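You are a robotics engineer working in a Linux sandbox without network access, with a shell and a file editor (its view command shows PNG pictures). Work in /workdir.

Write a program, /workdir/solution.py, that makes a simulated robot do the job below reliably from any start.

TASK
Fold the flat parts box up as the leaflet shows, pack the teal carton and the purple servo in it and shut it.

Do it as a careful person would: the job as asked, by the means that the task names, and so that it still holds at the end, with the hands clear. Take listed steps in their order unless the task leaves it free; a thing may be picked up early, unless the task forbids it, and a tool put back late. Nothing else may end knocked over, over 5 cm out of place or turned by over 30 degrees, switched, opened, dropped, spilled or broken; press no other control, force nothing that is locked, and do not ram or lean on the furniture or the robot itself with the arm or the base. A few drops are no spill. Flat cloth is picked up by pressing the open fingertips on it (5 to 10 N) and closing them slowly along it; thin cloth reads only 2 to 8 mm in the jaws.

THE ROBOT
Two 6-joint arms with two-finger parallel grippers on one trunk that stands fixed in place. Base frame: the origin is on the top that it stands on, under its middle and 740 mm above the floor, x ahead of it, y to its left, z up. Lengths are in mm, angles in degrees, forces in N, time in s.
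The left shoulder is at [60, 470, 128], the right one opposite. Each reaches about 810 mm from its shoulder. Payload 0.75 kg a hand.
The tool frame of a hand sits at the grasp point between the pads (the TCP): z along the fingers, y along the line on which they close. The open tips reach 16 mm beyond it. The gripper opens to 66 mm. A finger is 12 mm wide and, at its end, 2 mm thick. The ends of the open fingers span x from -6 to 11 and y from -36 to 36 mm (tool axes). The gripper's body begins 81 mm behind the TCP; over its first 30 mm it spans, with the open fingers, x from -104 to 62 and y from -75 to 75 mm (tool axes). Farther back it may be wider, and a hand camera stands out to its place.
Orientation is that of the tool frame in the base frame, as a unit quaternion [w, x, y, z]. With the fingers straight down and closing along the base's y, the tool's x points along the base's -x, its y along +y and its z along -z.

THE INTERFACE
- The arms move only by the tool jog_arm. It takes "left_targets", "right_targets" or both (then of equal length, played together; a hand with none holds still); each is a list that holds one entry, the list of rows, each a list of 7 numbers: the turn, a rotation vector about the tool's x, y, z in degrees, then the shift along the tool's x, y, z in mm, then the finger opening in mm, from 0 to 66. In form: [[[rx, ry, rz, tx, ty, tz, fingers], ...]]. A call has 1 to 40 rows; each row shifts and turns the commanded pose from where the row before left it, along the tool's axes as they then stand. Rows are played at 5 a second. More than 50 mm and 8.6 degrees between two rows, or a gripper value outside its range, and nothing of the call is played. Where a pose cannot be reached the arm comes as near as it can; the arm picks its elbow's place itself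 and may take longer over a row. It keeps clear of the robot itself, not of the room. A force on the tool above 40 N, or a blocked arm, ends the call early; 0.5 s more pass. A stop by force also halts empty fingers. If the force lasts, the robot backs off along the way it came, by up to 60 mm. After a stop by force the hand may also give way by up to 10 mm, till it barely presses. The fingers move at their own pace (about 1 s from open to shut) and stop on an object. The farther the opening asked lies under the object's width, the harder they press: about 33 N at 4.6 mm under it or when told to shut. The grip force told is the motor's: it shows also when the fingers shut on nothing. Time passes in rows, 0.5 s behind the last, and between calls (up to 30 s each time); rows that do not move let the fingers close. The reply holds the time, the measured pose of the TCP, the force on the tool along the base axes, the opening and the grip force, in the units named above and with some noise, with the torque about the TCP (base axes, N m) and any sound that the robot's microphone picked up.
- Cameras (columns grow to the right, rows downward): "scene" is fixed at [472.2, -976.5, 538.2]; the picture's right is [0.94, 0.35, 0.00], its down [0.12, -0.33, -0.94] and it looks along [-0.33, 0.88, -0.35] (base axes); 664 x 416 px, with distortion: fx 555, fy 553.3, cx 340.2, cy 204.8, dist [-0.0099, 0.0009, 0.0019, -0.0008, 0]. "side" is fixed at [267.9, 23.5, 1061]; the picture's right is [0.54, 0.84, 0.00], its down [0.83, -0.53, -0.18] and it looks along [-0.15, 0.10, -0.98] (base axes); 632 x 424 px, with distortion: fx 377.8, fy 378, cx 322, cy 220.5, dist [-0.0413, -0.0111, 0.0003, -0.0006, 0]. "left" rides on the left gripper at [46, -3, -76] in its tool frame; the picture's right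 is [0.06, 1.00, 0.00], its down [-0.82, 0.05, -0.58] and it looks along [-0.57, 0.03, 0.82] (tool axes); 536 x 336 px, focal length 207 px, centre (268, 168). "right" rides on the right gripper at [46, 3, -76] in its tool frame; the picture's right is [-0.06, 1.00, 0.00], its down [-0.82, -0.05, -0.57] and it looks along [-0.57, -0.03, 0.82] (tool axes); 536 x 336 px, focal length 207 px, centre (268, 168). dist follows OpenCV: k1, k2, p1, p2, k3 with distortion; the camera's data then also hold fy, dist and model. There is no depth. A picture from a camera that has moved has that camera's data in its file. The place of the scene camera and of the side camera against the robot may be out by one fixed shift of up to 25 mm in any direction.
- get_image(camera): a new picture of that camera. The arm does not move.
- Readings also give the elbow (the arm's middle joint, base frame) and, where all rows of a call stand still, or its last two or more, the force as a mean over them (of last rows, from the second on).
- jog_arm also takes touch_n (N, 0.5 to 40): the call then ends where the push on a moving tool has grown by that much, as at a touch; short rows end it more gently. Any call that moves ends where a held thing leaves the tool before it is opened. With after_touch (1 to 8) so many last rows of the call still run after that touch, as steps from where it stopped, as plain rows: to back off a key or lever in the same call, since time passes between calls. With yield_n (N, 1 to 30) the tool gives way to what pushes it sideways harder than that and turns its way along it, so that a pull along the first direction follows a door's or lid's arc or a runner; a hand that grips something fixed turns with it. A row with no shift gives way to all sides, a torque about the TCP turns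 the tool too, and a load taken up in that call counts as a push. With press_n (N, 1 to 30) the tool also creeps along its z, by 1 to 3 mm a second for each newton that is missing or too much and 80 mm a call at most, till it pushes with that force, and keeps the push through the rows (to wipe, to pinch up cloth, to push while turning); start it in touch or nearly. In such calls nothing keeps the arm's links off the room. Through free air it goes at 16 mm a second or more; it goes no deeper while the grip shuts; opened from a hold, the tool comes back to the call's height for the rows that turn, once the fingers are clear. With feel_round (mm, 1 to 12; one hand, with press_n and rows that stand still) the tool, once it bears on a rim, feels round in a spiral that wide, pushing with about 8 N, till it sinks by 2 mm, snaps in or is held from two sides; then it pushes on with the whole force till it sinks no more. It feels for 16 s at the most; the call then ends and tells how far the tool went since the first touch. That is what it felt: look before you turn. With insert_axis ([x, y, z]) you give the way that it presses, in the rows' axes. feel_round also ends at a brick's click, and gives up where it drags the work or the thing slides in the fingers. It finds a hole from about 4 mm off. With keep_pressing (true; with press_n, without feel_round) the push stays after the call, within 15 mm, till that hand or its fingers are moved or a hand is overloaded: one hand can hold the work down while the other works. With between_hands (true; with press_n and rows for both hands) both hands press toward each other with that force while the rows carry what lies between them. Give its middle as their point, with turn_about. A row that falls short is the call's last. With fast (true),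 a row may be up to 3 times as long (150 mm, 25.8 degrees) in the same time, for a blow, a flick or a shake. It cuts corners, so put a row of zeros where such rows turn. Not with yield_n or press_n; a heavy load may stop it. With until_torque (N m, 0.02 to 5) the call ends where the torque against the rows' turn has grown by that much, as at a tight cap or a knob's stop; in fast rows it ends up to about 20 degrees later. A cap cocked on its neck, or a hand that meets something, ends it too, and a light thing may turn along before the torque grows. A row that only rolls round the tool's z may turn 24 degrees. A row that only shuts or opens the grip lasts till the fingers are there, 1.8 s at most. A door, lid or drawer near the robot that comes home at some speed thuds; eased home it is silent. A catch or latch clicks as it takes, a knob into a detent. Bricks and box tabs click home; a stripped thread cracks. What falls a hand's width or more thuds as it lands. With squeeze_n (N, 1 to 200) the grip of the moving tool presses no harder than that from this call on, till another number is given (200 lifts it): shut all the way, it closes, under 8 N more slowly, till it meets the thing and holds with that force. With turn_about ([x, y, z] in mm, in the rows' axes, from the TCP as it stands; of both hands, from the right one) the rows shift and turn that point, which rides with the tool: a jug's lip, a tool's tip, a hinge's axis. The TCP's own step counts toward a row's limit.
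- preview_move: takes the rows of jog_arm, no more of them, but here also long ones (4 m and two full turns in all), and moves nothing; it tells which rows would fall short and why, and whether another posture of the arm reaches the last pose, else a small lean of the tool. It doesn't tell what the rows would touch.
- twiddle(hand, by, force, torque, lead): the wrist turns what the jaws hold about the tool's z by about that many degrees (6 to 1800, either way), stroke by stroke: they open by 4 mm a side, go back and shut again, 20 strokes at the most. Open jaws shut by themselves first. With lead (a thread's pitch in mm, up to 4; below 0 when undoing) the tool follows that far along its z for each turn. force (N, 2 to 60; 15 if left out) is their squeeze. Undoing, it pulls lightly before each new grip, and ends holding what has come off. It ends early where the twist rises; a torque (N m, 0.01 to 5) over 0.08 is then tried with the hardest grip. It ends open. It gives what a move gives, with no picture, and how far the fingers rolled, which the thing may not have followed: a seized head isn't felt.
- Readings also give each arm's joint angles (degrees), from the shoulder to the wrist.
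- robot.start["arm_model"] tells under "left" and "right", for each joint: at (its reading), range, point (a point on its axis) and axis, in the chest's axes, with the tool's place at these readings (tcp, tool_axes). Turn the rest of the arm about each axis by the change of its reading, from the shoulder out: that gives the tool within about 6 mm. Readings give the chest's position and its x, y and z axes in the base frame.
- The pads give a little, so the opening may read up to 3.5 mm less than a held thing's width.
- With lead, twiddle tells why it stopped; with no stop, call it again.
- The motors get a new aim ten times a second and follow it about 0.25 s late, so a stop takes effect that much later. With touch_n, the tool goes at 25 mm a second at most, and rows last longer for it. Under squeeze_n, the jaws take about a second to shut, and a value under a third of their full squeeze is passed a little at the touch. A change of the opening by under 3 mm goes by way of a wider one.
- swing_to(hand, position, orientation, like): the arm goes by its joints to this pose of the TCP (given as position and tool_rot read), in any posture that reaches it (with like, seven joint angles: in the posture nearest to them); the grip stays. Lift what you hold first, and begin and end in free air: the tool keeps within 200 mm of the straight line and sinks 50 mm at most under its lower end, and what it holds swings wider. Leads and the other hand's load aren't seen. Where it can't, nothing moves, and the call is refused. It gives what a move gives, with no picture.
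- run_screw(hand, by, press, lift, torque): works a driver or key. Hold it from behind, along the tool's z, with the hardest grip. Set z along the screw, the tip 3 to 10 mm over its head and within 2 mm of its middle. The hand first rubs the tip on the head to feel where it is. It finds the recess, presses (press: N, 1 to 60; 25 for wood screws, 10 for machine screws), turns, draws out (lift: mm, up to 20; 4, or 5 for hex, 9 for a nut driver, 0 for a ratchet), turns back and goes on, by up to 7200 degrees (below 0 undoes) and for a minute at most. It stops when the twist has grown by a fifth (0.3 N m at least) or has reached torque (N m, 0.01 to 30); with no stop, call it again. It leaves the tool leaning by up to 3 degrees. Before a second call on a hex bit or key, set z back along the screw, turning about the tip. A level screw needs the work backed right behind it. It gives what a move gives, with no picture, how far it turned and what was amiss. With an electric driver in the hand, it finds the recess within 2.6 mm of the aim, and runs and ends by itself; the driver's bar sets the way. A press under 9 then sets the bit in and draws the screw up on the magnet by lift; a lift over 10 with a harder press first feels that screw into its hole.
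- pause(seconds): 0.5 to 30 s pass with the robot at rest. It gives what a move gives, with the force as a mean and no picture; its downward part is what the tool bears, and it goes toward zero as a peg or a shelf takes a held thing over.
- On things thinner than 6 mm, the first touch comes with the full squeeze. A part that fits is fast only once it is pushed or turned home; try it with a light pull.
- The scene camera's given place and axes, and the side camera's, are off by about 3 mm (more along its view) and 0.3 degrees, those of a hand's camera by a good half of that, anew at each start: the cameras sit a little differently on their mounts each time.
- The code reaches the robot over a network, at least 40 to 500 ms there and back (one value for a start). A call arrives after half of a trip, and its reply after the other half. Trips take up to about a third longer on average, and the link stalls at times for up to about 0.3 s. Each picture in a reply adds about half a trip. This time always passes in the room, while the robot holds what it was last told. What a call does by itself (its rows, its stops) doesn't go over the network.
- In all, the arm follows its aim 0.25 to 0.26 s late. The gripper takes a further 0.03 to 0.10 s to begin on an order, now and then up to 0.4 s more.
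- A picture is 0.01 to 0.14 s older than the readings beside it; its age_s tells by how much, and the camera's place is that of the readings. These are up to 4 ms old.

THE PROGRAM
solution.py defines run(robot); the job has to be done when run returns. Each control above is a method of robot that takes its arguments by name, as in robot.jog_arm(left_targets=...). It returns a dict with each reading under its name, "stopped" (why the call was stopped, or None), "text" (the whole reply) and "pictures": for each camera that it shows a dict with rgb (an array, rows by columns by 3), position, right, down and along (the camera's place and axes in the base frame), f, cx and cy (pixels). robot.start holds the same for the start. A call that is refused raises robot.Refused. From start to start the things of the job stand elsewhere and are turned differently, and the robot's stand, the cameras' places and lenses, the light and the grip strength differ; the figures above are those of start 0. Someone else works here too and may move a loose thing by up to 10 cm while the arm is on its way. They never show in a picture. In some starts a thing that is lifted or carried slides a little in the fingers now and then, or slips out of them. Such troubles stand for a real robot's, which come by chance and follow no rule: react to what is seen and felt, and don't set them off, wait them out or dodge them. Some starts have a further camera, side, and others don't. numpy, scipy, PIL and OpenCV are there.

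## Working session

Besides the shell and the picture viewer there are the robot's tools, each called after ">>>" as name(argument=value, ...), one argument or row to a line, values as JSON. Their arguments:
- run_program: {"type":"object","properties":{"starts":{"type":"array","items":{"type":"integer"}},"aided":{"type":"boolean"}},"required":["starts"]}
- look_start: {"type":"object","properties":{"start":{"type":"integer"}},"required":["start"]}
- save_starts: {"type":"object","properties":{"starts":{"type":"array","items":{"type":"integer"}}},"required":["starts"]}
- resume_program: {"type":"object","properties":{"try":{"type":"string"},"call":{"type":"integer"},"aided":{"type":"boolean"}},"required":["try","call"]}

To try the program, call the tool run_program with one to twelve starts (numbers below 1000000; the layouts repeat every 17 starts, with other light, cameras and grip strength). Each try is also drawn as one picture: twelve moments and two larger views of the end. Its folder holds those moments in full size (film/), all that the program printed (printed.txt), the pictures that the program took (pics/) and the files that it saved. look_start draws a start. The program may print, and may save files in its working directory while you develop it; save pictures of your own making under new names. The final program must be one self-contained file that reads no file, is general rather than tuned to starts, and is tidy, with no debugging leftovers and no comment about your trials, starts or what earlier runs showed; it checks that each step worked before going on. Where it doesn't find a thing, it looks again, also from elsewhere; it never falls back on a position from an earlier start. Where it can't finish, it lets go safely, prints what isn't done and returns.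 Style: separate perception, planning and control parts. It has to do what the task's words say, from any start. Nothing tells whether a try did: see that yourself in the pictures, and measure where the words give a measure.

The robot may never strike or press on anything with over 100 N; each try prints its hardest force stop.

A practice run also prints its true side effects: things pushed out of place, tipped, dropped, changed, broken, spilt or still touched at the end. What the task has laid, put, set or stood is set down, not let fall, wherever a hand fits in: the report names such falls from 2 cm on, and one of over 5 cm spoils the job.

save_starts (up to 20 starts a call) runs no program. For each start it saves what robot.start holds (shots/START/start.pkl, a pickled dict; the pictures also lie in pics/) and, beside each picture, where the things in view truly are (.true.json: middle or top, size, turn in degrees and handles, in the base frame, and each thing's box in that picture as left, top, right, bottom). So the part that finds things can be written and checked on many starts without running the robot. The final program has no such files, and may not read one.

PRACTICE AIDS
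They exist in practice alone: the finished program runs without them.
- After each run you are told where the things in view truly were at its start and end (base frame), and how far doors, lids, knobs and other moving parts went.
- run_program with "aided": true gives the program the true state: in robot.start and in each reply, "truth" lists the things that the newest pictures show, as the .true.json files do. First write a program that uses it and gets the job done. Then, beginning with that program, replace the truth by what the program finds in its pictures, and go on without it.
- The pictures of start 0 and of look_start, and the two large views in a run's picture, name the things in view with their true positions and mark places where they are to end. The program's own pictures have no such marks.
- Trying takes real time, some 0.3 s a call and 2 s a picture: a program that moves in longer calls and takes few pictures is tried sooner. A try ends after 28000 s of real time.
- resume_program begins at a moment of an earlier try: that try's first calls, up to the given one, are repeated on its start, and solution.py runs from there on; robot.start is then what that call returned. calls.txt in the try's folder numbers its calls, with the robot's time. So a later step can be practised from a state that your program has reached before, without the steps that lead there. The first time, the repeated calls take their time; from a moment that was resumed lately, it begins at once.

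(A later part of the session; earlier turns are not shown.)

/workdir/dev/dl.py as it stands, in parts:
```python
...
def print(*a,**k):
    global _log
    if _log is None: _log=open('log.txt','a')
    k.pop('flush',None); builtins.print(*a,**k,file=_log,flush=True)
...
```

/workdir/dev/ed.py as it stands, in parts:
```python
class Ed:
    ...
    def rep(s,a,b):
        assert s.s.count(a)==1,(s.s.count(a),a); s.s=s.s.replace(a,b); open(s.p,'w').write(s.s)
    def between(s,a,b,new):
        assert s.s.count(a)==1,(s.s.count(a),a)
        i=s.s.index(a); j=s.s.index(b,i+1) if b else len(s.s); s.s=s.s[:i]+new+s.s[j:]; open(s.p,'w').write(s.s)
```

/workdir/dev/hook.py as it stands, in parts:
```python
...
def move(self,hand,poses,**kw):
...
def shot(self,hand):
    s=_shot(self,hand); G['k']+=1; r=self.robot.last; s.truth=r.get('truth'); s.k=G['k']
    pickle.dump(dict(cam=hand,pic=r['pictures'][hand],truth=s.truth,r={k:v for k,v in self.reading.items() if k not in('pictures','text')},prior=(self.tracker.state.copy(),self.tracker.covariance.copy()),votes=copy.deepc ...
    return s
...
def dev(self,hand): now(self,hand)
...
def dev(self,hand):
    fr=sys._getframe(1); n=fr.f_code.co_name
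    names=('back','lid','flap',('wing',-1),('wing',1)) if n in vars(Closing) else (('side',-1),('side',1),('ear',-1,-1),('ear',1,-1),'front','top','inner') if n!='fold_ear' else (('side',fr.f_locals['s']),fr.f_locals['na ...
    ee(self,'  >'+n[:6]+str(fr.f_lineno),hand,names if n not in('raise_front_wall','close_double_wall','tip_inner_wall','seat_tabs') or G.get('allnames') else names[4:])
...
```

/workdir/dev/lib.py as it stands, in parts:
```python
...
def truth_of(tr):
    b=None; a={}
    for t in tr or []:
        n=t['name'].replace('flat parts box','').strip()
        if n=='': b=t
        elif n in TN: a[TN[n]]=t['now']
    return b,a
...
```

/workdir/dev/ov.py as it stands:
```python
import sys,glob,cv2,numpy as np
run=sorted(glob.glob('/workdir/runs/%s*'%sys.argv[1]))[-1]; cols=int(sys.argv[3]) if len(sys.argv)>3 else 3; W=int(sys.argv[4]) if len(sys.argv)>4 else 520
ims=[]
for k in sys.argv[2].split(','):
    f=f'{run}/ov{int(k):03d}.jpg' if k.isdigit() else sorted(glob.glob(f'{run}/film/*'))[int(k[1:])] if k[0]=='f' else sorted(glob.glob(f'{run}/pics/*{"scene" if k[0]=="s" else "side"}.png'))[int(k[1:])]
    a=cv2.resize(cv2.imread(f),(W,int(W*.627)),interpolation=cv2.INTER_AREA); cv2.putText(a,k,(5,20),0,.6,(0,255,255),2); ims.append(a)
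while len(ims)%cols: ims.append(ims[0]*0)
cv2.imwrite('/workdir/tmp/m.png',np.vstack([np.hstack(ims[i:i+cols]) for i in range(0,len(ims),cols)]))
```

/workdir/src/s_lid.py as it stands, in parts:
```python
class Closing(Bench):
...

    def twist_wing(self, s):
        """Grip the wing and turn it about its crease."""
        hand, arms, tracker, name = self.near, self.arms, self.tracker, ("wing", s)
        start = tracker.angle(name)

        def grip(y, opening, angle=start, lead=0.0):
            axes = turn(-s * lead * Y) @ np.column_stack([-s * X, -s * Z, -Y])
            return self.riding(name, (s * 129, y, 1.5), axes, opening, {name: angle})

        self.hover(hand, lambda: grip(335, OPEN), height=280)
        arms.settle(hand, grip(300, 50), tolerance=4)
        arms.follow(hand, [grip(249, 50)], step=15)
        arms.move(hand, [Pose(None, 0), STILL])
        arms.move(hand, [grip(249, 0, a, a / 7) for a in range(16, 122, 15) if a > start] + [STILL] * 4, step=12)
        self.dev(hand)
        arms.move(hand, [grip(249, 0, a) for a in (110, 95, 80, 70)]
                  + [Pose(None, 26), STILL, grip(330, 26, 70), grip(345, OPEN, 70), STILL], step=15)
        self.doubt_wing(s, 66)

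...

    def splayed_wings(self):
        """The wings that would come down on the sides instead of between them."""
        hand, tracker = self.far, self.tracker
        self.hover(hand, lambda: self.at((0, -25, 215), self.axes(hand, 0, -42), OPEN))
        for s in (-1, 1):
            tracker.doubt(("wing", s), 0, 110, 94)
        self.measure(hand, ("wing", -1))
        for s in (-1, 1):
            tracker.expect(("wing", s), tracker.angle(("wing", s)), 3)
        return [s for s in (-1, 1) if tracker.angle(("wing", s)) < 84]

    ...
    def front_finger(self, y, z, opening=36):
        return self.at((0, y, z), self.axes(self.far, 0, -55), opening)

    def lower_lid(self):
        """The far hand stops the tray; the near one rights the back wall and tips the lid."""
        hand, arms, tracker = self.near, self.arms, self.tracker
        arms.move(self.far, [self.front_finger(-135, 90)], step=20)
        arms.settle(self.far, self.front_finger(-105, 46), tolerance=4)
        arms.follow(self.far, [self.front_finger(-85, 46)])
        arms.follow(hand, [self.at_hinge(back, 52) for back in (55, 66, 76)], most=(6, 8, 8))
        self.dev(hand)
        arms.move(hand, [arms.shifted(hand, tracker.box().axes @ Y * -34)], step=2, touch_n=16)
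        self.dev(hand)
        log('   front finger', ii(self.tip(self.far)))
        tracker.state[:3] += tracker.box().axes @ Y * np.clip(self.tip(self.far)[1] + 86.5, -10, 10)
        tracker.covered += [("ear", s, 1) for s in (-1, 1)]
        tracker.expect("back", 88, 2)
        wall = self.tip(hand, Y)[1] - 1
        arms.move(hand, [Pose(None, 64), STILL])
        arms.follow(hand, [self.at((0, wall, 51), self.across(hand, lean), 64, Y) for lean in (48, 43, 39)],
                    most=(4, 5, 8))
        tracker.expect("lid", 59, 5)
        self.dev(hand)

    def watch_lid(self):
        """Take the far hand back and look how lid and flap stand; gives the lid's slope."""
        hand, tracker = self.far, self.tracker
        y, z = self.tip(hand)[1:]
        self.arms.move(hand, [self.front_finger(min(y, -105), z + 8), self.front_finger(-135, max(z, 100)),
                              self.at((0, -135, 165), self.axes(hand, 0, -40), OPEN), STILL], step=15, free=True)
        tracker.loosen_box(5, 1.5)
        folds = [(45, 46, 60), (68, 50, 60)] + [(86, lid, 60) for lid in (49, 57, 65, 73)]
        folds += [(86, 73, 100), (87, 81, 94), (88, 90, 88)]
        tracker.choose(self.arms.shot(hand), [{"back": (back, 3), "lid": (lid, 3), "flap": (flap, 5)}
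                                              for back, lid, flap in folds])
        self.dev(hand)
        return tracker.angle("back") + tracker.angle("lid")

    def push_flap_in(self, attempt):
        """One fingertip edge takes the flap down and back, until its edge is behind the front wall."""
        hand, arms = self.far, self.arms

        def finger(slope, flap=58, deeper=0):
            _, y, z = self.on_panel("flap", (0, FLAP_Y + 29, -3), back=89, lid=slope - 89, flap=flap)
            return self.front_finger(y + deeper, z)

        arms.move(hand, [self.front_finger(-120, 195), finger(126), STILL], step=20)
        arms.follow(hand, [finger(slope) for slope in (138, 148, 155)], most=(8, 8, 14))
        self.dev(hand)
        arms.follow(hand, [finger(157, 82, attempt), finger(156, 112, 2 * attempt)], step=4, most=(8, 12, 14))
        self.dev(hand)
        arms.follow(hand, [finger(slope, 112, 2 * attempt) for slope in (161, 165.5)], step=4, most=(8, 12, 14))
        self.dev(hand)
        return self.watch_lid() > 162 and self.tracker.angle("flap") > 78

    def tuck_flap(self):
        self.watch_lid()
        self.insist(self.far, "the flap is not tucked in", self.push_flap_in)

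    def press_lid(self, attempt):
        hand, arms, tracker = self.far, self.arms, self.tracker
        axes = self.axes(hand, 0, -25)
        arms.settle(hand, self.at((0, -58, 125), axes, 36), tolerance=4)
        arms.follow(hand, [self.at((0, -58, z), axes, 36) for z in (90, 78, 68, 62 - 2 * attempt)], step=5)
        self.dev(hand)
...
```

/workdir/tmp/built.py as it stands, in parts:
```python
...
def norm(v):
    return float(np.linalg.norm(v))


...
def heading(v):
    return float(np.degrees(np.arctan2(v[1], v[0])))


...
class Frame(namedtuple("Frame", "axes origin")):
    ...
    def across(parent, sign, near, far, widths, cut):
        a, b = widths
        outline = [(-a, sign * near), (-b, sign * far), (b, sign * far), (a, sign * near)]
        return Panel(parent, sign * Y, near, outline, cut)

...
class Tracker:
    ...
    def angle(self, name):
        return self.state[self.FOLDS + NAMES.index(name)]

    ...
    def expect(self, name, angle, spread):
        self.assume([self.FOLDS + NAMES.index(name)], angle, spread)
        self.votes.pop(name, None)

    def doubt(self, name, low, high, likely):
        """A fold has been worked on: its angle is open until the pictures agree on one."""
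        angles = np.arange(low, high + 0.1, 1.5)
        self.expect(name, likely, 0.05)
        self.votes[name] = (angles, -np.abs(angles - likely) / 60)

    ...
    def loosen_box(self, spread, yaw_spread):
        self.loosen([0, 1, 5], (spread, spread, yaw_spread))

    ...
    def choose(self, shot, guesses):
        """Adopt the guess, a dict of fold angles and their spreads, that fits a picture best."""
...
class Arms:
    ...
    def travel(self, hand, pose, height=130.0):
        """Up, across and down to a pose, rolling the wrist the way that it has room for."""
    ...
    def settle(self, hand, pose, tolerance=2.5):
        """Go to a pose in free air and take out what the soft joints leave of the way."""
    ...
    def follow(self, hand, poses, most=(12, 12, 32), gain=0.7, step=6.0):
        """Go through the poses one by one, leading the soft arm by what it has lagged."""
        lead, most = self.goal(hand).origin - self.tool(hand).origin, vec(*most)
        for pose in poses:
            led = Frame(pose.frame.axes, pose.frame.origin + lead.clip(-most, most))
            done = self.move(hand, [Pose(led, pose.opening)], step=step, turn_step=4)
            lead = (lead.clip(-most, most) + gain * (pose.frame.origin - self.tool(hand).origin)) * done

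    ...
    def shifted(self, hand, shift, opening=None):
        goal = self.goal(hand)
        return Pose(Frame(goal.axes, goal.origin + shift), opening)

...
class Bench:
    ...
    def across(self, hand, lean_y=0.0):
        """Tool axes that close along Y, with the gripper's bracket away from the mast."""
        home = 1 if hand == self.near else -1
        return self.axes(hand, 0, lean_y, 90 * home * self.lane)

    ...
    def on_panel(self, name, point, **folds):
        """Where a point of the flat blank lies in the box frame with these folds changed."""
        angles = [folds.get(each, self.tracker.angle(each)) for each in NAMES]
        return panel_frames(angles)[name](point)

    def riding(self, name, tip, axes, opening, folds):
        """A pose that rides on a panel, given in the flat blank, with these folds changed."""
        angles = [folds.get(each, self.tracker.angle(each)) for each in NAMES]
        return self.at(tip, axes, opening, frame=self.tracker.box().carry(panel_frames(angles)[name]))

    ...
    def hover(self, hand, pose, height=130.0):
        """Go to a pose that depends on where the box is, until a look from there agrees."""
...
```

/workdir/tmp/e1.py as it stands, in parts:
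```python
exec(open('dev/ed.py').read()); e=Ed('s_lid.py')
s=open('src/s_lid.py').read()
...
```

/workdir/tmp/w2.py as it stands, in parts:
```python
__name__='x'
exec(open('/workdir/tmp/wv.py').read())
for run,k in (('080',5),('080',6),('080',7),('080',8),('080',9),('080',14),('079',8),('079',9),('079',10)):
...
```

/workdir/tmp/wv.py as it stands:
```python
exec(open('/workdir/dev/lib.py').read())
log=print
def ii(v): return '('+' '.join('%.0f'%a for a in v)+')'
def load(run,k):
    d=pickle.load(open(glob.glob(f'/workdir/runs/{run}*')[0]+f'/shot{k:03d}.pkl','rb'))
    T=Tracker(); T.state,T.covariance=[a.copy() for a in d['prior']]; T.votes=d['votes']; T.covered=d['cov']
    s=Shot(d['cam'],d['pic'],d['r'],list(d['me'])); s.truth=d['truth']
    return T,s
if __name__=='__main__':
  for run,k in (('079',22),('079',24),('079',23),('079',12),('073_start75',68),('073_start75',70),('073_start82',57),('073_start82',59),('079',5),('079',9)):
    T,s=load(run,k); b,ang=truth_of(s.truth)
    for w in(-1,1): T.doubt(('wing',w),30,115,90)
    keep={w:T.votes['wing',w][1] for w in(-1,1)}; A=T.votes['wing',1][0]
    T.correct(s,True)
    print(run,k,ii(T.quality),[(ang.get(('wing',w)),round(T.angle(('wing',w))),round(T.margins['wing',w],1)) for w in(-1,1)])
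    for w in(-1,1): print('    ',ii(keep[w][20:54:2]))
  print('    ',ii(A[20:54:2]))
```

```bash
cd /workdir; grep -h "w[-+]=.*\[" runs/073*/log.txt runs/066*/log.txt | head -20 | cut -c1-150; grep -l "w[-+]=.*\[" runs/073*/log.txt runs/066*/log.txt; cat > tmp/w3.py <<'E'
__name__='x'
exec(open('/workdir/tmp/wv.py').read())
import re
cases=[('080',5),('080',8),('079',5),('079',9)]
for f in glob.glob('/workdir/runs/073*/log.txt'):
    t=open(f).read()
    if '== fold_wings' in t:
        t=t[t.index('== fold_wings'):t.index('== pack')]
        cases+=[(f.split('/')[3],int(k)) for k in re.findall(r'L(\d+)[lr] .*w[-+]=\S*\[',t)]
for run,k in cases:
  for db in(0,-5,5):
    T,s=load(run,k); b,ang=truth_of(s.truth); ix=[18+NAMES.index(n) for n in('back','lid','flap')]; E=T.ERROR[s.hand]
    w=list(T.votes)[0]
    T.state[ix[0]]+=db; T.state[ix[1]]-=db
    back,lid=T.state[ix[:2]]
    log=lambda *a:None
    T.choose(s,[{'back':(back+d,3),'lid':(lid-d+e,3)} for d in(-8,-1,6) for e in(-4,4)])
    print(run,k,'T',ii([*b['centre'][:2],b['yaw']]),[ang.get(n) for n in('back','lid','flap',w)],'prior',ii([back,lid]),'->',ii(T.state[[0,1,5]]),ii(T.state[ix]),round(T.angle(w)),ii(T.state[E]))
E
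python3 tmp/w3.py
```

```text
  L56r  84/164 (157 -26 181) T(158 -37 180) back=44/42 lid~47 w-=83/80[2]
  L58r  98/188 (157 -29 181) T(156 -39 178) back=38/38 w+=86/87[3]
  L44l  68/175 (156 29 2) T(159 30 5) back=45/45 flap=-17/0 w-=83/90[2]
  L46l  81/156 (156 29 2) T(161 33 2) flap=1/2 w-~85 w+=85/80[3]
  L74l  84/178 (158 32 0) T(158 44 4) e+-=90/84 top=74/90 inner=105/90 back=40/44 w-=85/93[7]
  L76l  70/165 (160 35 1) T(160 45 2) e+-=90/84 top=74/90 inner=105/90 back=38/43 lid~45 flap=-5/3 w+=87/80[1]
  L78l  83/181 (160 35 1) T(160 44 1) e+-=90/84 top=74/90 inner=105/90 back=37/43 flap=-9/3 w+=87/76[2]
  L80l  86/175 (159 35 1) T(160 44 0) e+-=90/84 top=74/90 inner=105/90 back=36/43 lid~40 flap=-10/3 w+=88/76[2]
runs/073_start75/log.txt
runs/073_start82/log.txt
runs/066_start57/log.txt
080 5 T (161 24 1) [42.6, 46.7, -4.5, 69.3] prior (48 38) -> (157 24 1) (41 44 0) 74 (-2 -3 3 -0 -3 -1)
080 5 T (161 24 1) [42.6, 46.7, -4.5, 69.3] prior (43 43) -> (157 24 1) (43 42 -0) 72 (-2 -3 3 -1 -3 -1)
080 5 T (161 24 1) [42.6, 46.7, -4.5, 69.3] prior (53 33) -> (157 22 1) (63 20 -3) 66 (-2 -2 3 -1 -3 -0)
080 8 T (162 28 0) [39.6, 46.8, 1.4, 71.8] prior (47 42) -> (163 25 1) (39 47 -2) 68 (-2 -2 3 1 -3 1)
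080 8 T (162 28 0) [39.6, 46.8, 1.4, 71.8] prior (42 47) -> (162 25 1) (41 45 -2) 68 (-2 -2 3 1 -3 1)
080 8 T (162 28 0) [39.6, 46.8, 1.4, 71.8] prior (52 37) -> (163 23 1) (42 43 -2) 68 (-1 -3 2 1 -3 1)
079 5 T (160 24 1) [42.0, None, -3.2, 69.9] prior (48 38) -> (156 24 1) (45 42 -1) 70 (-1 -3 3 -1 -3 -1)
079 5 T (160 24 1) [42.0, None, -3.2, 69.9] prior (43 43) -> (156 23 1) (45 42 -1) 70 (-1 -2 3 -1 -3 -1)
079 5 T (160 24 1) [42.0, None, -3.2, 69.9] prior (53 33) -> (156 23 1) (44 43 -1) 70 (-1 -3 3 -1 -3 -1)
079 9 T (164 25 -2) [34.7, None, -4.1, 71.7] prior (48 43) -> (164 19 0) (35 45 -3) 69 (-4 -7 3 1 -4 1)
079 9 T (164 25 -2) [34.7, None, -4.1, 71.7] prior (43 48) -> (165 17 -0) (30 51 -4) 69 (-4 -7 4 1 -4 1)
079 9 T (164 25 -2) [34.7, None, -4.1, 71.7] prior (53 38) -> (164 19 -0) (37 42 -3) 69 (-4 -7 3 1 -3 1)
073_start75 56 T (158 -37 180) [44.3, None, 1.6, 83.4] prior (43 42) -> (157 -25 180) (40 48 1) 78 (7 12 -1 -1 -4 8)
073_start75 56 T (158 -37 180) [44.3, None, 1.6, 83.4] prior (38 47) -> (157 -26 180) (41 47 1) 78 (7 13 -2 -1 -4 8)
073_start75 56 T (158 -37 180) [44.3, None, 1.6, 83.4] prior (48 37) -> (156 -27 180) (44 44 1) 78 (7 14 -3 -2 -4 8)
073_start75 58 T (156 -39 178) [37.7, None, 1.7, 85.6] prior (39 47) -> (158 -29 180) (39 46 5) 87 (7 12 -3 0 -6 8)
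073_start75 58 T (156 -39 178) [37.7, None, 1.7, 85.6] prior (34 52) -> (157 -28 181) (36 48 5) 87 (6 12 -3 0 -6 8)
073_start75 58 T (156 -39 178) [37.7, None, 1.7, 85.6] prior (44 42) -> (157 -30 181) (41 44 6) 87 (6 12 -2 -0 -6 8)
073_start82 44 T (159 30 5) [44.7, None, -17.0, 82.6] prior (43 48) -> (157 31 2) (48 47 -0) 90 (1 -2 4 0 -3 -2)
073_start82 44 T (159 30 5) [44.7, None, -17.0, 82.6] prior (38 53) -> (158 31 2) (44 52 -0) 80 (1 -3 5 1 -3 -2)
073_start82 44 T (159 30 5) [44.7, None, -17.0, 82.6] prior (48 43) -> (155 28 2) (46 47 -6) 92 (1 -2 3 -1 -2 -3)
073_start82 46 T (161 33 2) [42.6, None, 1.4, 85.3] prior (42 50) -> (157 28 2) (43 48 3) 80 (2 -4 2 -1 -3 -1)
073_start82 46 T (161 33 2) [42.6, None, 1.4, 85.3] prior (37 55) -> (155 28 2) (44 47 3) 78 (3 -3 -1 -1 -2 -1)
073_start82 46 T (161 33 2) [42.6, None, 1.4, 85.3] prior (47 45) -> (157 29 2) (43 49 3) 80 (2 -4 1 -1 -2 -1)
```

```bash
cd /workdir; cat > tmp/e2.py <<'E'
exec(open('dev/ed.py').read()); e=Ed('s_lid.py')
e.between('    def twist_wing(','    def splayed_wings(','''    def by_wing(self, s, angle, depth, y, opening=OPEN, lead=0.0):
        """Fingers that point down the raised lid, this far out on a wing folded by `angle`."""
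        way, facing = (vec(s * cos(a), 0, sin(a)) for a in (angle, angle + lead))
        axes = np.column_stack([-facing, np.cross(Y, facing), -Y])
        return self.riding("lid", vec(s * WING_X, y, BOARD / 2) + depth * way, axes, opening, {})

    def over_wing(self, s):
        return self.by_wing(s, 70, 43, 345)

    def sight_wing(self, s, likely):
        """After work on a wing, find it and the lid again from above."""
        tracker, name = self.tracker, ("wing", s)
        back, lid = tracker.angle("back"), tracker.angle("lid")
        self.arms.move(self.near, [self.over_wing(s), STILL], step=20)
        tracker.loosen_box(4, 2)
        tracker.expect("flap", tracker.angle("flap"), 4)
        tracker.doubt(name, 0, 110, likely)
        tracker.choose(self.arms.shot(self.near), [{"back": (back + sag, 3), "lid": (lid - sag + tilt, 3)}
                                                   for sag in (-8, -1, 6) for tilt in (-4, 4)])
        tracker.expect(name, tracker.angle(name), 4)

    def twist_wing(self, s):
        """Grip the wing and turn it about its crease."""
        hand, arms, start = self.near, self.arms, self.tracker.angle(("wing", s))

        def grip(angle, opening, y=249, lead=0.0):
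            return self.by_wing(s, angle, 43, y, opening, lead)

        arms.move(hand, [grip(start, OPEN, 340)], free=True)
        arms.settle(hand, grip(start, 50, 300), tolerance=4)
        arms.follow(hand, [grip(start, 50)], step=15)
        arms.move(hand, [Pose(None, 0), STILL])
        arms.move(hand, [grip(a, 0, lead=a / 7) for a in range(16, 122, 15) if a > start] + [STILL] * 4, step=12)
        self.dev(hand)
        arms.move(hand, [grip(a, 0) for a in (110, 95, 80, 70)] + [Pose(None, 26), STILL, grip(70, 26, 330)], step=15)
        self.sight_wing(s, 68)

    def hem_wing(self, s, gap):
        """Take lid and wing between the fingers and pinch their crease nearly flat."""
        hand, arms = self.near, self.arms
        start = np.clip(self.tracker.angle(("wing", s)), 65, 90)

        def jaws(angle, depth, opening=OPEN, y=252):
            return self.by_wing(s, 90 + angle / 2, depth, y, opening)

        arms.move(hand, [jaws(start, 0, y=345)], free=True)
        arms.settle(hand, jaws(start, 0, y=300), tolerance=4)
        arms.move(hand, [jaws(start, 0)], step=15)
        arms.follow(hand, [jaws(start + 10, 22), jaws(105, 29, 56), jaws(125, 33, 40), jaws(145, 35, 27),
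                           jaws(160, 36, gap)], most=(10, 6, 10))
        arms.move(hand, [Pose(None, gap)] + [STILL] * 12)
        self.dev(hand)
        arms.move(hand, [jaws(135, 32, 44), STILL, jaws(105, 20), jaws(95, 2), jaws(95, 0, y=345)], step=15)
        self.sight_wing(s, 94)

    def fold_wing(self, s, gap, attempt):
        name = ("wing", s)
        self.hover(self.near, lambda: self.over_wing(s), height=280)
        if self.tracker.angle(name) < 45:
            self.twist_wing(s)
            if self.tracker.angle(name) < 45:
                return False
        self.hem_wing(s, gap)
        return True

''')
e.rep('''        tracker.expect("lid", 59, 5)
        self.dev(hand)
''','''        arms.move(self.far, [self.front_finger(-110, 50), self.front_finger(-135, 80)], step=15)
        self.dev(hand)
''')
e.between('        y, z = self.tip(hand)[1:]','        tracker.loosen_box(5, 1.5)','''        self.arms.travel(hand, self.at((0, -135, 165), self.axes(hand, 0, -40), OPEN), height=150)
''')
e.between('    def push_flap_in(','    def tuck_flap(','''    def push_flap_in(self, attempt):
        """One finger takes the lid down while the other bends the flap in behind the front wall."""
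        hand, arms, tracker = self.far, self.arms, self.tracker

        def astride(slope, flap, reach=32):
            folds = {"lid": slope - tracker.angle("back"), "flap": flap}
            upper = self.on_panel("lid", (0, FLAP_Y - 26, 0), **folds)
            lower = self.on_panel("flap", (0, FLAP_Y + reach, 0), **folds)
            lean = -heading((upper - lower)[1:])
            return self.at((upper + lower) / 2, self.across(hand, lean), norm(upper - lower))

        self.hover(hand, lambda: self.at((0, -55, 185), self.across(hand, -14), OPEN), height=185)
        rest, bent = tracker.angle("flap"), 107 + 5 * attempt
        arms.move(hand, [self.at((0, -50, 160), self.across(hand, -12), 56), STILL], step=15)
        arms.follow(hand, [astride(slope, rest) for slope in (149, 154, 156)], most=(6, 4, 14))
        self.dev(hand)
        arms.follow(hand, [astride(157, 82), astride(157, 100), astride(159, bent)], step=4, most=(6, 4, 14))
        self.dev(hand)
        arms.follow(hand, [astride(163, bent), astride(167, bent - 2)], step=4, most=(6, 4, 14))
        self.dev(hand)
        arms.follow(hand, [astride(167, 72, 28)], step=4, most=(6, 4, 14))
        self.dev(hand)
        arms.move(hand, [arms.shifted(hand, tracker.box().axes @ vec(0, -12, 30))], step=10)
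        return self.watch_lid() > 162 and tracker.angle("flap") > 78

''')
E
python3 tmp/e2.py; sed -n 335,402p src/r_fold.py; python3 -c "exec(open('dev/hook.py').read())"; rm -f log.txt runs/080*/state_*
```

```text
    def pinch_double_wall(self, z):
        """Squeeze the two walls together. Rocking the hand lifts the tabs over the floor."""
        hand, arms = self.far, self.arms

        def pinch(lean, opening=0, gap=None):
            y = -WALL_Y - BOARD / 2 + (gap or arms.opening(hand)) / 2
            return self.at((0, y, z), self.across(hand, -lean), opening)

        arms.move(hand, [pinch(0, gap, gap) for gap in (30, 26, 22, 18)] + [pinch(0, 0, 14), STILL])
        self.dev(hand)
        for lean in (5, 10, -3, 8, 1):
            if arms.opening(hand) < 11:
                break
            arms.move(hand, [pinch(lean), STILL], turn_step=3)
            self.dev(hand)
        return arms.opening(hand) < 11

    def close_double_wall(self):
        hand, arms = self.far, self.arms
        for z in (20, 5):
            arms.follow(hand, [self.astride(-53, z + 8, 3, 38)] + [self.astride(-53, z, 0, 38)] * 2, most=(8, 6, 30))
            self.dev(hand)
            if self.tip(hand)[2] > 40:
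                return False
            if self.pinch_double_wall(self.tip(hand)[2]):
                arms.move(hand, [STILL, Pose(None, 0), STILL], squeeze_n=5)
                self.dev(hand)
                arms.relax(hand)
                arms.move(hand, [Pose(None, 30)], squeeze_n=200)
                return True
        return False

    def wall_is_shut(self, likely):
        """Look whether the double wall has stayed shut or has sprung open again."""
        tracker = self.tracker
        tracker.loosen_box(5, 2)
        tracker.covered = [("ear", s, -1) for s in (-1, 1)]
        self.arms.travel(self.far, self.view(self.far, 0, -75, 125, -8)(), height=125)
        shut = [{"front": (90, 1), "top": (80, 1), "inner": (100, 1)}] if likely else []
        tracker.choose(self.arms.shot(self.far), shut + [{"front": (50, 5), "top": (35, 8), "inner": (68, 6)},
                                                         {"front": (50, 5), "top": (56, 6), "inner": (48, 12)}])
        return tracker.angle("front") > 80

    def seat_tabs(self):
        """Press on the wall's top until both tabs have clicked into the floor."""
        hand, arms = self.far, self.arms
        for x in (0, 22, -22):
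            if arms.clicks >= 2:
                break
            self.hover(hand, self.view(hand, x, -75, 110, -8), height=110)
            arms.settle(hand, self.view(hand, x, -75, 70, -8)(), tolerance=4)
            for newtons in (8, 16, 22):
                if arms.clicks < 2:
                    arms.press(hand, newtons, [STILL] * 8, arms.downward(hand))
            self.dev(hand)
            arms.lift(hand, 130)
        return arms.clicks >= 2

    def roll_inner_wall(self, attempt):
        self.tip_inner_wall()
        closed = self.close_double_wall()
        self.arms.move(self.far, [Pose(None, 46), STILL])
        self.arms.lift(self.far, 125, OPEN)
        return self.wall_is_shut(closed) and self.seat_tabs()

    def tuck_inner_wall(self):
        self.arms.clicks = 0
        self.insist(self.far, "the tabs of the inner wall are not home", self.roll_inner_wall, attempts=4)
```

>>> resume_program(
  try="073_start82",
  call=287,
  aided=true,
)

```text
start 82: the program ran to its end; ended at 969 s after 231 calls; force stops 0; side effects: none; picture: runs/081_start82/film.png
truly, at the start (base frame, mm): flat parts box middle [39.0, 161.0, 2.0], turned -5.0 degrees; teal carton middle [147.0, -150.0, 8.0], turned -164.0 degrees; flat parts box inside top [39.0, 163.0, 3.0], turned -5.0 degrees; purple servo middle [22.0, -170.0, 10.0], turned 24.0 degrees; flat parts box right lid wing middle [166.0, 371.0, 2.0], turned to 0.0 degrees (shut 90.0, open 0.0); flat parts box right back ear middle [168.0, 258.0, 2.0], turned to 0.0 degrees (shut 90.0, open 0.0); flat parts box lid middle [57.0, 376.0, 2.0], turned to 0.0 degrees (shut 90.0, open 0.0); flat parts box back wall middle [48.0, 271.0, 2.0], turned to -0.0 degrees (shut 90.0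, open 0.0); flat parts box right side middle [159.0, 151.0, 2.0], turned to -0.0 degrees (shut 90.0, open 0.0); flat parts box left lid wing middle [-52.0, 389.0, 2.0], turned to 0.0 degrees (shut 90.0, open 0.0)
truly, at the end (base frame, mm): flat parts box middle [149.0, -42.0, 2.0], turned -1.0 degrees; teal carton middle [120.0, -46.0, 11.0], turned -180.0 degrees; flat parts box inside top [149.0, -41.0, 3.0], turned -1.0 degrees; purple servo middle [194.0, -48.0, 13.0], turned -92.0 degrees; flat parts box left back ear middle [88.0, 36.0, 31.0], turned to 91.8 degrees (shut 90.0, open 0.0); flat parts box right back ear middle [212.0, 36.0, 30.0], turned to 87.4 degrees (shut 90.0, open 0.0); flat parts box back wall middle [150.0, 68.0, 3.0], turned to 3.2 degrees (shut 90.0, open 0.0); flat parts box wall top middle [148.0, -121.0, 60.0], turned to 78.7 degrees (shut 90.0, open 0.0); flat parts box left side middle [57.0, -41.0, 31.0], turned to 89.3 degrees (shut 90.0, open 0.0); flat parts box right side middle [240.0, -43.0, 31.0], turned to 91.2 degrees (shut 90.0, open 0.0); flat parts box front wall middle [148.0, -124.0, 31.0], turned to 89.6 degrees (shut 90.0, open 0.0); flat parts box inner wall middle [148.0, -117.0, 32.0], turned to 100.5 degrees (shut 90.0, open 0.0); flat parts box lid middle [152.0, 169.0, 31.0], turned to 17.2 degrees (shut 90.0, open 0.0); flat parts box left lid wing middle [56.0, 166.0, 52.0], turned to 68.6 degrees (shut 90.0, open 0.0); flat parts box right lid wing middle [261.0, 171.0, 33.0], turned to -0.0 degrees (shut 90.0, open 0.0); flat parts box lid flap middle [153.0, 265.0, 59.0], turned to -17.6 degrees (shut 90.0, open 0.0)
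truly, parts that move: flat parts box right lid wing turns from 90 (shut) to 0 (open) degrees: 0 at the start, 0 to 0 on the way, -0 at the end; flat parts box right back ear turns from 90 (shut) to 0 (open) degrees: 0 at the start, 0 to 90 on the way, 87.4 at the end; flat parts box lid turns from 90 (shut) to 0 (open) degrees: 0 at the start, -1 to 86.4 on the way, 17.2 at the end; flat parts box back wall turns from 90 (shut) to 0 (open) degrees: -0 at the start, -0.1 to 90.4 on the way, 3.2 at the end; flat parts box right side turns from 90 (shut) to 0 (open) degrees: -0 at the start, -0 to 91.3 on the way, 91.2 at the end; flat parts box left lid wing turns from 90 (shut) to 0 (open) degrees: 0 at the start, 0 to 128.6 on the way, 68.6 at the end; flat parts box left back ear turns from 90 (shut) to 0 (open) degrees: 92 at the start, 91.8 to 92 on the way, 91.8 at the end; flat parts box wall top turns from 90 (shut) to 0 (open) degrees: 77.3 at the start, 77.3 to 78.7 on the way, 78.7 at the end
```

```bash
cd /workdir; cut -c1-200 runs/081_start82/log.txt | grep -v "spot\|set down\|touch \|choose"
```

```text
auto (16.303420358962068, '/workdir/runs/073_start82/state_raise_back_wall.pkl')
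reaim right (5 2 -18) (1 1 0)
  resync (158 17 2 1) e++=87 e-+=92 back=30 top=77 s+=91 s-=90 inner=102 front=90
== raise_back_wall call 291 t511
  L1r  33/68 (158 19 1) T(158 17 1) e--~87 e+-~86
   holds right 22 (-0 -0 26)
   flap grip 0 24
  >steer_1824 t534 back=27 lid=1 flap=32 w-=0 w+=-0 (-1 285 119) F(-0 -2 1) g2/33 lean(0 26) T(159 21 1 2 0)
  >steer_1826 t542 back=24 lid=86 flap=-5 w-=0 w+=-0 (3 86 187) F(0 10 -3) g2/33 lean(0 -16) T(159 22 1 2 0)
  >steer_1829 t550 back=90 lid=23 flap=-18 w-=0 w+=-0 (6 16 224) F(0 16 -12) g2/33 lean(0 -9) T(159 22 6 2 3)
  L3l  35/76 (154 23 1) T(158 22 2) back=48/48 lid=39/38[10]
== fold_wings call 312 t562
  >twist_1877 t583 back=44 lid=44 flap=-40 w-=129 w+=-0 (-62 91 152) F(3 -4 5) g2/33 lean(-0 4) T(157 24 1 4 0)
  C5l (154 24 2) T(157 25 3) back=45/43 lid=42/45
  >hem_wi1895 t608 back=11 lid=40 flap=-18 w-=69 (-52 121 154) F(0 -9 -0) g14/0 lean(0 3) T(158 25 1 3 0)
  C6l (150 27 4) T(158 25 3) back=11/37 lid=40/59
  L7l  35/126 (155 26 2) T(158 25 3) back=11/37 lid=40/59 flap=-18/4 w-=69/94
  >twist_1877 t638 back=11 lid=40 flap=-18 w-=69 w+=-0 (64 78 140) F(5 -12 2) g0/26 lean(1 -6) T(158 25 1 3 0)
  C8l (158 36 1) T(158 25 3) back=11/40 lid=40/67
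  >hem_wi1895 t664 back=11 lid=40 flap=-18 w-=69 w+=-0 (50 88 141) F(5 -11 -1) g15/0 lean(1 -16) T(158 25 1 3 0)
  C9l (158 30 1) T(158 25 3) back=11/32 lid=40/73
  L10r  33/113 (159 35 3) T(156 15 3) back=11/30 lid=37/74 flap=-18/3 w-=69/100 w+=-0/93
  L11r  29/88 (158 36 3) T(156 15 3) back=11/30 lid=37/74 flap=-18/3 w-=69/102[3] w+=-0/93[2]
== pack call 368 t685
  L14r  23/57 (158 32 3) T(156 15 3) back=11/29 lid=37/74 flap=-18/3 w-=69/102 w+=-0/93
  L15r  39/81 (157 30 3) T(156 15 3) back=11/29 lid=37/75 flap=-18/3 w-=69/102 w+=-0/93
  L19r  21/53 (206 29 3) T(156 15 3) back=11/29 lid=37/75 flap=-18/3 w-=69/102 w+=-0/93
  L20r  36/78 (149 29 0) T(156 15 3) back=11/29 lid=37/75 flap=-18/3 w-=69/102 w+=-0/93
  L21r  16/46 (149 29 0) T(156 15 3) back=11/29 lid=37/75 flap=-18/3 w-=69/102 w+=-0/93
  L22r  26/54 (149 30 0) T(156 19 3) back=11/29 lid=37/75 flap=-18/3 w-=69/102 w+=-0/93
== bend_flap call 416 t772
  L23r  51/193 (149 30 0) T(156 19 3) back=11/21 lid=37/74 flap=-18/3 w-=69/106 w+=-0/93
  >back_u1951 t788 back=0 lid=9 flap=-18 w-=69 w+=-0 (-1 148 35) F(-2 6 1) g36/0 lean(0 53) T(155 -22 2 3 0)
  L24r  54/146 (160 -6 -0) T(155 -22 3) back=0/21 lid=9/76 flap=-18/3 w-=69/106 w+=-0/93
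  L25r  46/143 (160 -4 0) T(155 -22 3) back=0/21 lid=9/77 flap=-18/3 w-=69/106 w+=-0/93
  >twist_1965 t805 back=0 lid=10 flap=-18 w-=69 w+=-0 (-0 109 197) F(-4 -15 -3) g66/0 lean(-0 -37) T(155 -22 2 3 0)
  >twist_1967 t807 back=0 lid=10 flap=-18 w-=69 w+=-0 (-2 102 183) F(4 19 4) g0/24 lean(0 -36) T(155 -22 2 3 0)
#433 twist_flap1968 F (1 91 169) lag(1 -3 6) F(-2 -9 11) g0   the right wrist leant on something, up to 9 N
  >twist_1969 t811 back=0 lid=10 flap=-18 w-=69 w+=-0 (1 91 169) F(-2 -9 11) g0/24 lean(0 -62) T(156 -20 2 3 0)
#436 twist_flap1971 F (-2 39 200) lag(-2 2 -2) F(3 12 -3) g46   the right wrist leant on something, up to 9 N
  L26r  52/170 (153 -16 1) T(156 -19 3) front=90/85 back=0/20 lid=10/77 flap=-18/85[-0] w-=69/104 w+=-0/93
== lower_lid call 438 t826
  >lower_1993 t842 back=0 lid=14 flap=-18 w-=69 w+=-0 (1 93 65) F(-2 8 2) g36/0 lean(0 53) T(156 -20 2 3 0)
  >lower_1995 t846 back=0 lid=14 flap=-18 w-=69 w+=-0 (-1 58 68) F(-3 8 1) g36/0 lean(0 53) T(157 -20 2 3 0)
   front finger (1 -83 45)
  >lower_2005 t854 back=0 lid=14 flap=-18 w-=69 w+=-0 (1 38 71) F(-2 8 -0) g64/0 lean(0 40) T(157 -19 2 3 0)
== tuck_flap call 454 t854
  C27r (163 -13 -1) T(157 -19 3) back=0/86 lid=14/50 flap=-18/63
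  >watch_2016 t856 back=0 lid=14 flap=-18 w-=69 w+=-0 (-7 -133 159) F(-4 -7 -4) g66/0 lean(1 -39) T(157 -19 2 3 0)
  L28r  24/77 (164 -11 -1) T(157 -19 3) front=90/85 top=79/83 inner=100/106 back=0/85 lid=14/50 flap=-18/63 w-=69/105 w+=-0/94
  >push_f2034 t874 back=0 lid=14 flap=-18 w-=69 w+=-0 (-1 -53 106) F(3 13 1) g51/0 lean(-0 -10) T(157 -19 2 3 0)
  >push_f2036 t879 back=0 lid=14 flap=-18 w-=69 w+=-0 (-1 -46 95) F(5 11 -2) g37/0 lean(0 -39) T(157 -19 2 3 0)
  >push_f2038 t882 back=0 lid=14 flap=-18 w-=69 w+=-0 (1 -49 79) F(1 2 3) g38/0 lean(-0 -47) T(157 -19 2 3 0)
  >push_f2040 t885 back=0 lid=15 flap=-18 w-=69 w+=-0 (-0 -62 74) F(-4 -10 -3) g45/0 lean(-0 -25) T(156 -22 2 3 0)
  C29r (157 -17 -2) T(156 -22 3) back=0/67 lid=15/52 flap=-18/66
  >watch_2016 t891 back=0 lid=15 flap=-18 w-=69 w+=-0 (12 -121 170) F(4 9 1) g66/0 lean(2 -42) T(156 -22 2 3 0)
  L30r  28/63 (160 -14 -3) T(156 -22 3) front=90/85 top=79/84 inner=100/106 back=0/67 lid=15/52 flap=-18/66 w-=69/105 w+=-0/95
  >push_f2034 t908 back=0 lid=15 flap=-18 w-=69 w+=-0 (0 -35 101) F(3 14 1) g50/0 lean(-0 -12) T(156 -22 2 3 0)
  >push_f2036 t913 back=0 lid=15 flap=-18 w-=69 w+=-0 (-1 -26 91) F(3 12 -3) g35/0 lean(0 -43) T(156 -22 2 3 0)
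  >push_f2038 t916 back=0 lid=15 flap=-18 w-=69 w+=-0 (2 -29 76) F(0 2 4) g36/0 lean(-0 -50) T(156 -22 2 3 0)
  >push_f2040 t919 back=1 lid=16 flap=-18 w-=69 w+=-0 (0 -45 69) F(-1 -11 -2) g45/0 lean(-0 -25) T(155 -24 2 2 0)
  C31r (160 -21 -2) T(155 -24 2) back=1/89 lid=16/52 flap=-18/58
  >watch_2016 t925 back=1 lid=16 flap=-18 w-=69 w+=-0 (2 -121 168) F(2 9 1) g66/0 lean(-1 -40) T(155 -24 2 2 0)
  L32r  22/74 (161 -17 -3) T(155 -24 2) front=90/85 top=79/84 inner=100/106 back=1/90 lid=16/51 flap=-18/59 w-=69/105 w+=-0/95
  >push_f2034 t944 back=1 lid=16 flap=-18 w-=69 w+=-0 (-0 -59 107) F(2 14 1) g52/0 lean(-0 -7) T(155 -24 2 2 0)
  >push_f2036 t949 back=1 lid=16 flap=-18 w-=69 w+=-0 (-1 -48 97) F(5 11 -3) g33/0 lean(0 -46) T(155 -24 2 2 0)
  >push_f2038 t952 back=1 lid=16 flap=-18 w-=69 w+=-0 (-0 -51 78) F(-0 2 5) g34/0 lean(-0 -53) T(155 -24 2 2 0)
  >push_f2040 t955 back=3 lid=17 flap=-18 w-=69 w+=-0 (0 -69 74) F(-2 -9 -2) g45/0 lean(-0 -25) T(150 -41 2 0 0)
  C33r (163 -25 -3) T(149 -42 -1) back=3/69 lid=17/54 flap=-18/52
  >watch_2016 t961 back=3 lid=17 flap=-18 w-=69 w+=-0 (-3 -120 175) F(3 10 2) g66/0 lean(-0 -40) T(149 -42 2 -1 0)
UNFINISHED the flap is not tucked in
  peek scene ('(149 -42 2 -1)', 0) e-+=92 e++=87 back=3 top=79 s-=89 s+=91 front=90 inner=100 lid=17 w-=69 flap=-18
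```

```bash
cd /workdir; grep -A1 "choose" runs/081_start82/log.txt | cut -c1-330 | grep -v "^--"; python3 dev/ov.py 081 5,6,7,10,11,23,27,29,f2 3 600
```

```text
   choose [('(63 152)', '(43 45)'), ('(48 124)', '(41 50)'), ('(47 119)', '(53 36)'), ('(41 118)', '(46 44)'), ('(47 122)', '(55 32)'), ('(38 108)', '(55 35)')]
  C5l (154 24 2) T(157 25 3) back=45/43 lid=42/45
   choose [('(31 112)', '(41 54)'), ('(31 113)', '(37 59)'), ('(29 111)', '(47 46)'), ('(30 112)', '(43 51)'), ('(30 112)', '(54 36)'), ('(30 113)', '(49 43)')]
  C6l (150 27 4) T(158 25 3) back=11/37 lid=40/59
   choose [('(33 79)', '(36 70)'), ('(33 83)', '(32 75)'), ('(29 79)', '(42 61)'), ('(34 78)', '(40 67)'), ('(30 81)', '(48 53)'), ('(35 81)', '(46 61)')]
  C8l (158 36 1) T(158 25 3) back=11/40 lid=40/67
   choose [('(40 91)', '(32 73)'), ('(23 65)', '(34 82)'), ('(38 91)', '(38 66)'), ('(22 62)', '(41 75)'), ('(37 91)', '(45 57)'), ('(22 63)', '(48 68)')]
  C9l (158 30 1) T(158 25 3) back=11/32 lid=40/73
   choose [('(54 194)', '(47 48 60)'), ('(68 191)', '(65 51 62)'), ('(70 181)', '(86 50 63)'), ('(55 144)', '(89 59 67)'), ('(30 108)', '(92 70 59)'), ('(32 111)', '(87 76 57)'), ('(45 130)', '(89 75 99)'), ('(54 150)', '(93 85 94)'), ('(45 136)', '(93 95 88)')]
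  C27r (163 -13 -1) T(157 -19 3) back=0/86 lid=14/50 flap=-18/63
   choose [('(46 173)', '(43 48 60)'), ('(62 161)', '(67 52 66)'), ('(44 112)', '(92 54 62)'), ('(43 113)', '(88 59 62)'), ('(34 124)', '(86 65 58)'), ('(30 92)', '(88 76 60)'), ('(41 96)', '(92 77 100)'), ('(42 95)', '(86 78 92)'), ('(44 96)', '(98 98 88)')]
  C29r (157 -17 -2) T(156 -22 3) back=0/67 lid=15/52 flap=-18/66
   choose [('(48 181)', '(44 49 60)'), ('(57 157)', '(67 53 75)'), ('(54 130)', '(89 52 58)'), ('(42 114)', '(88 59 58)'), ('(42 117)', '(84 64 57)'), ('(27 85)', '(86 77 61)'), ('(41 99)', '(92 76 99)'), ('(38 102)', '(86 80 93)'), ('(43 99)', '(98 99 88)')]
  C31r (160 -21 -2) T(155 -24 2) back=1/89 lid=16/52 flap=-18/58
   choose [('(42 206)', '(44 49 69)'), ('(52 159)', '(69 54 52)'), ('(39 173)', '(87 51 59)'), ('(39 177)', '(83 55 58)'), ('(28 104)', '(89 67 61)'), ('(26 81)', '(89 75 59)'), ('(32 99)', '(90 77 101)'), ('(37 106)', '(83 79 93)'), ('(31 134)', '(87 89 88)')]
  C33r (163 -25 -3) T(149 -42 -1) back=3/69 lid=17/54 flap=-18/52
```

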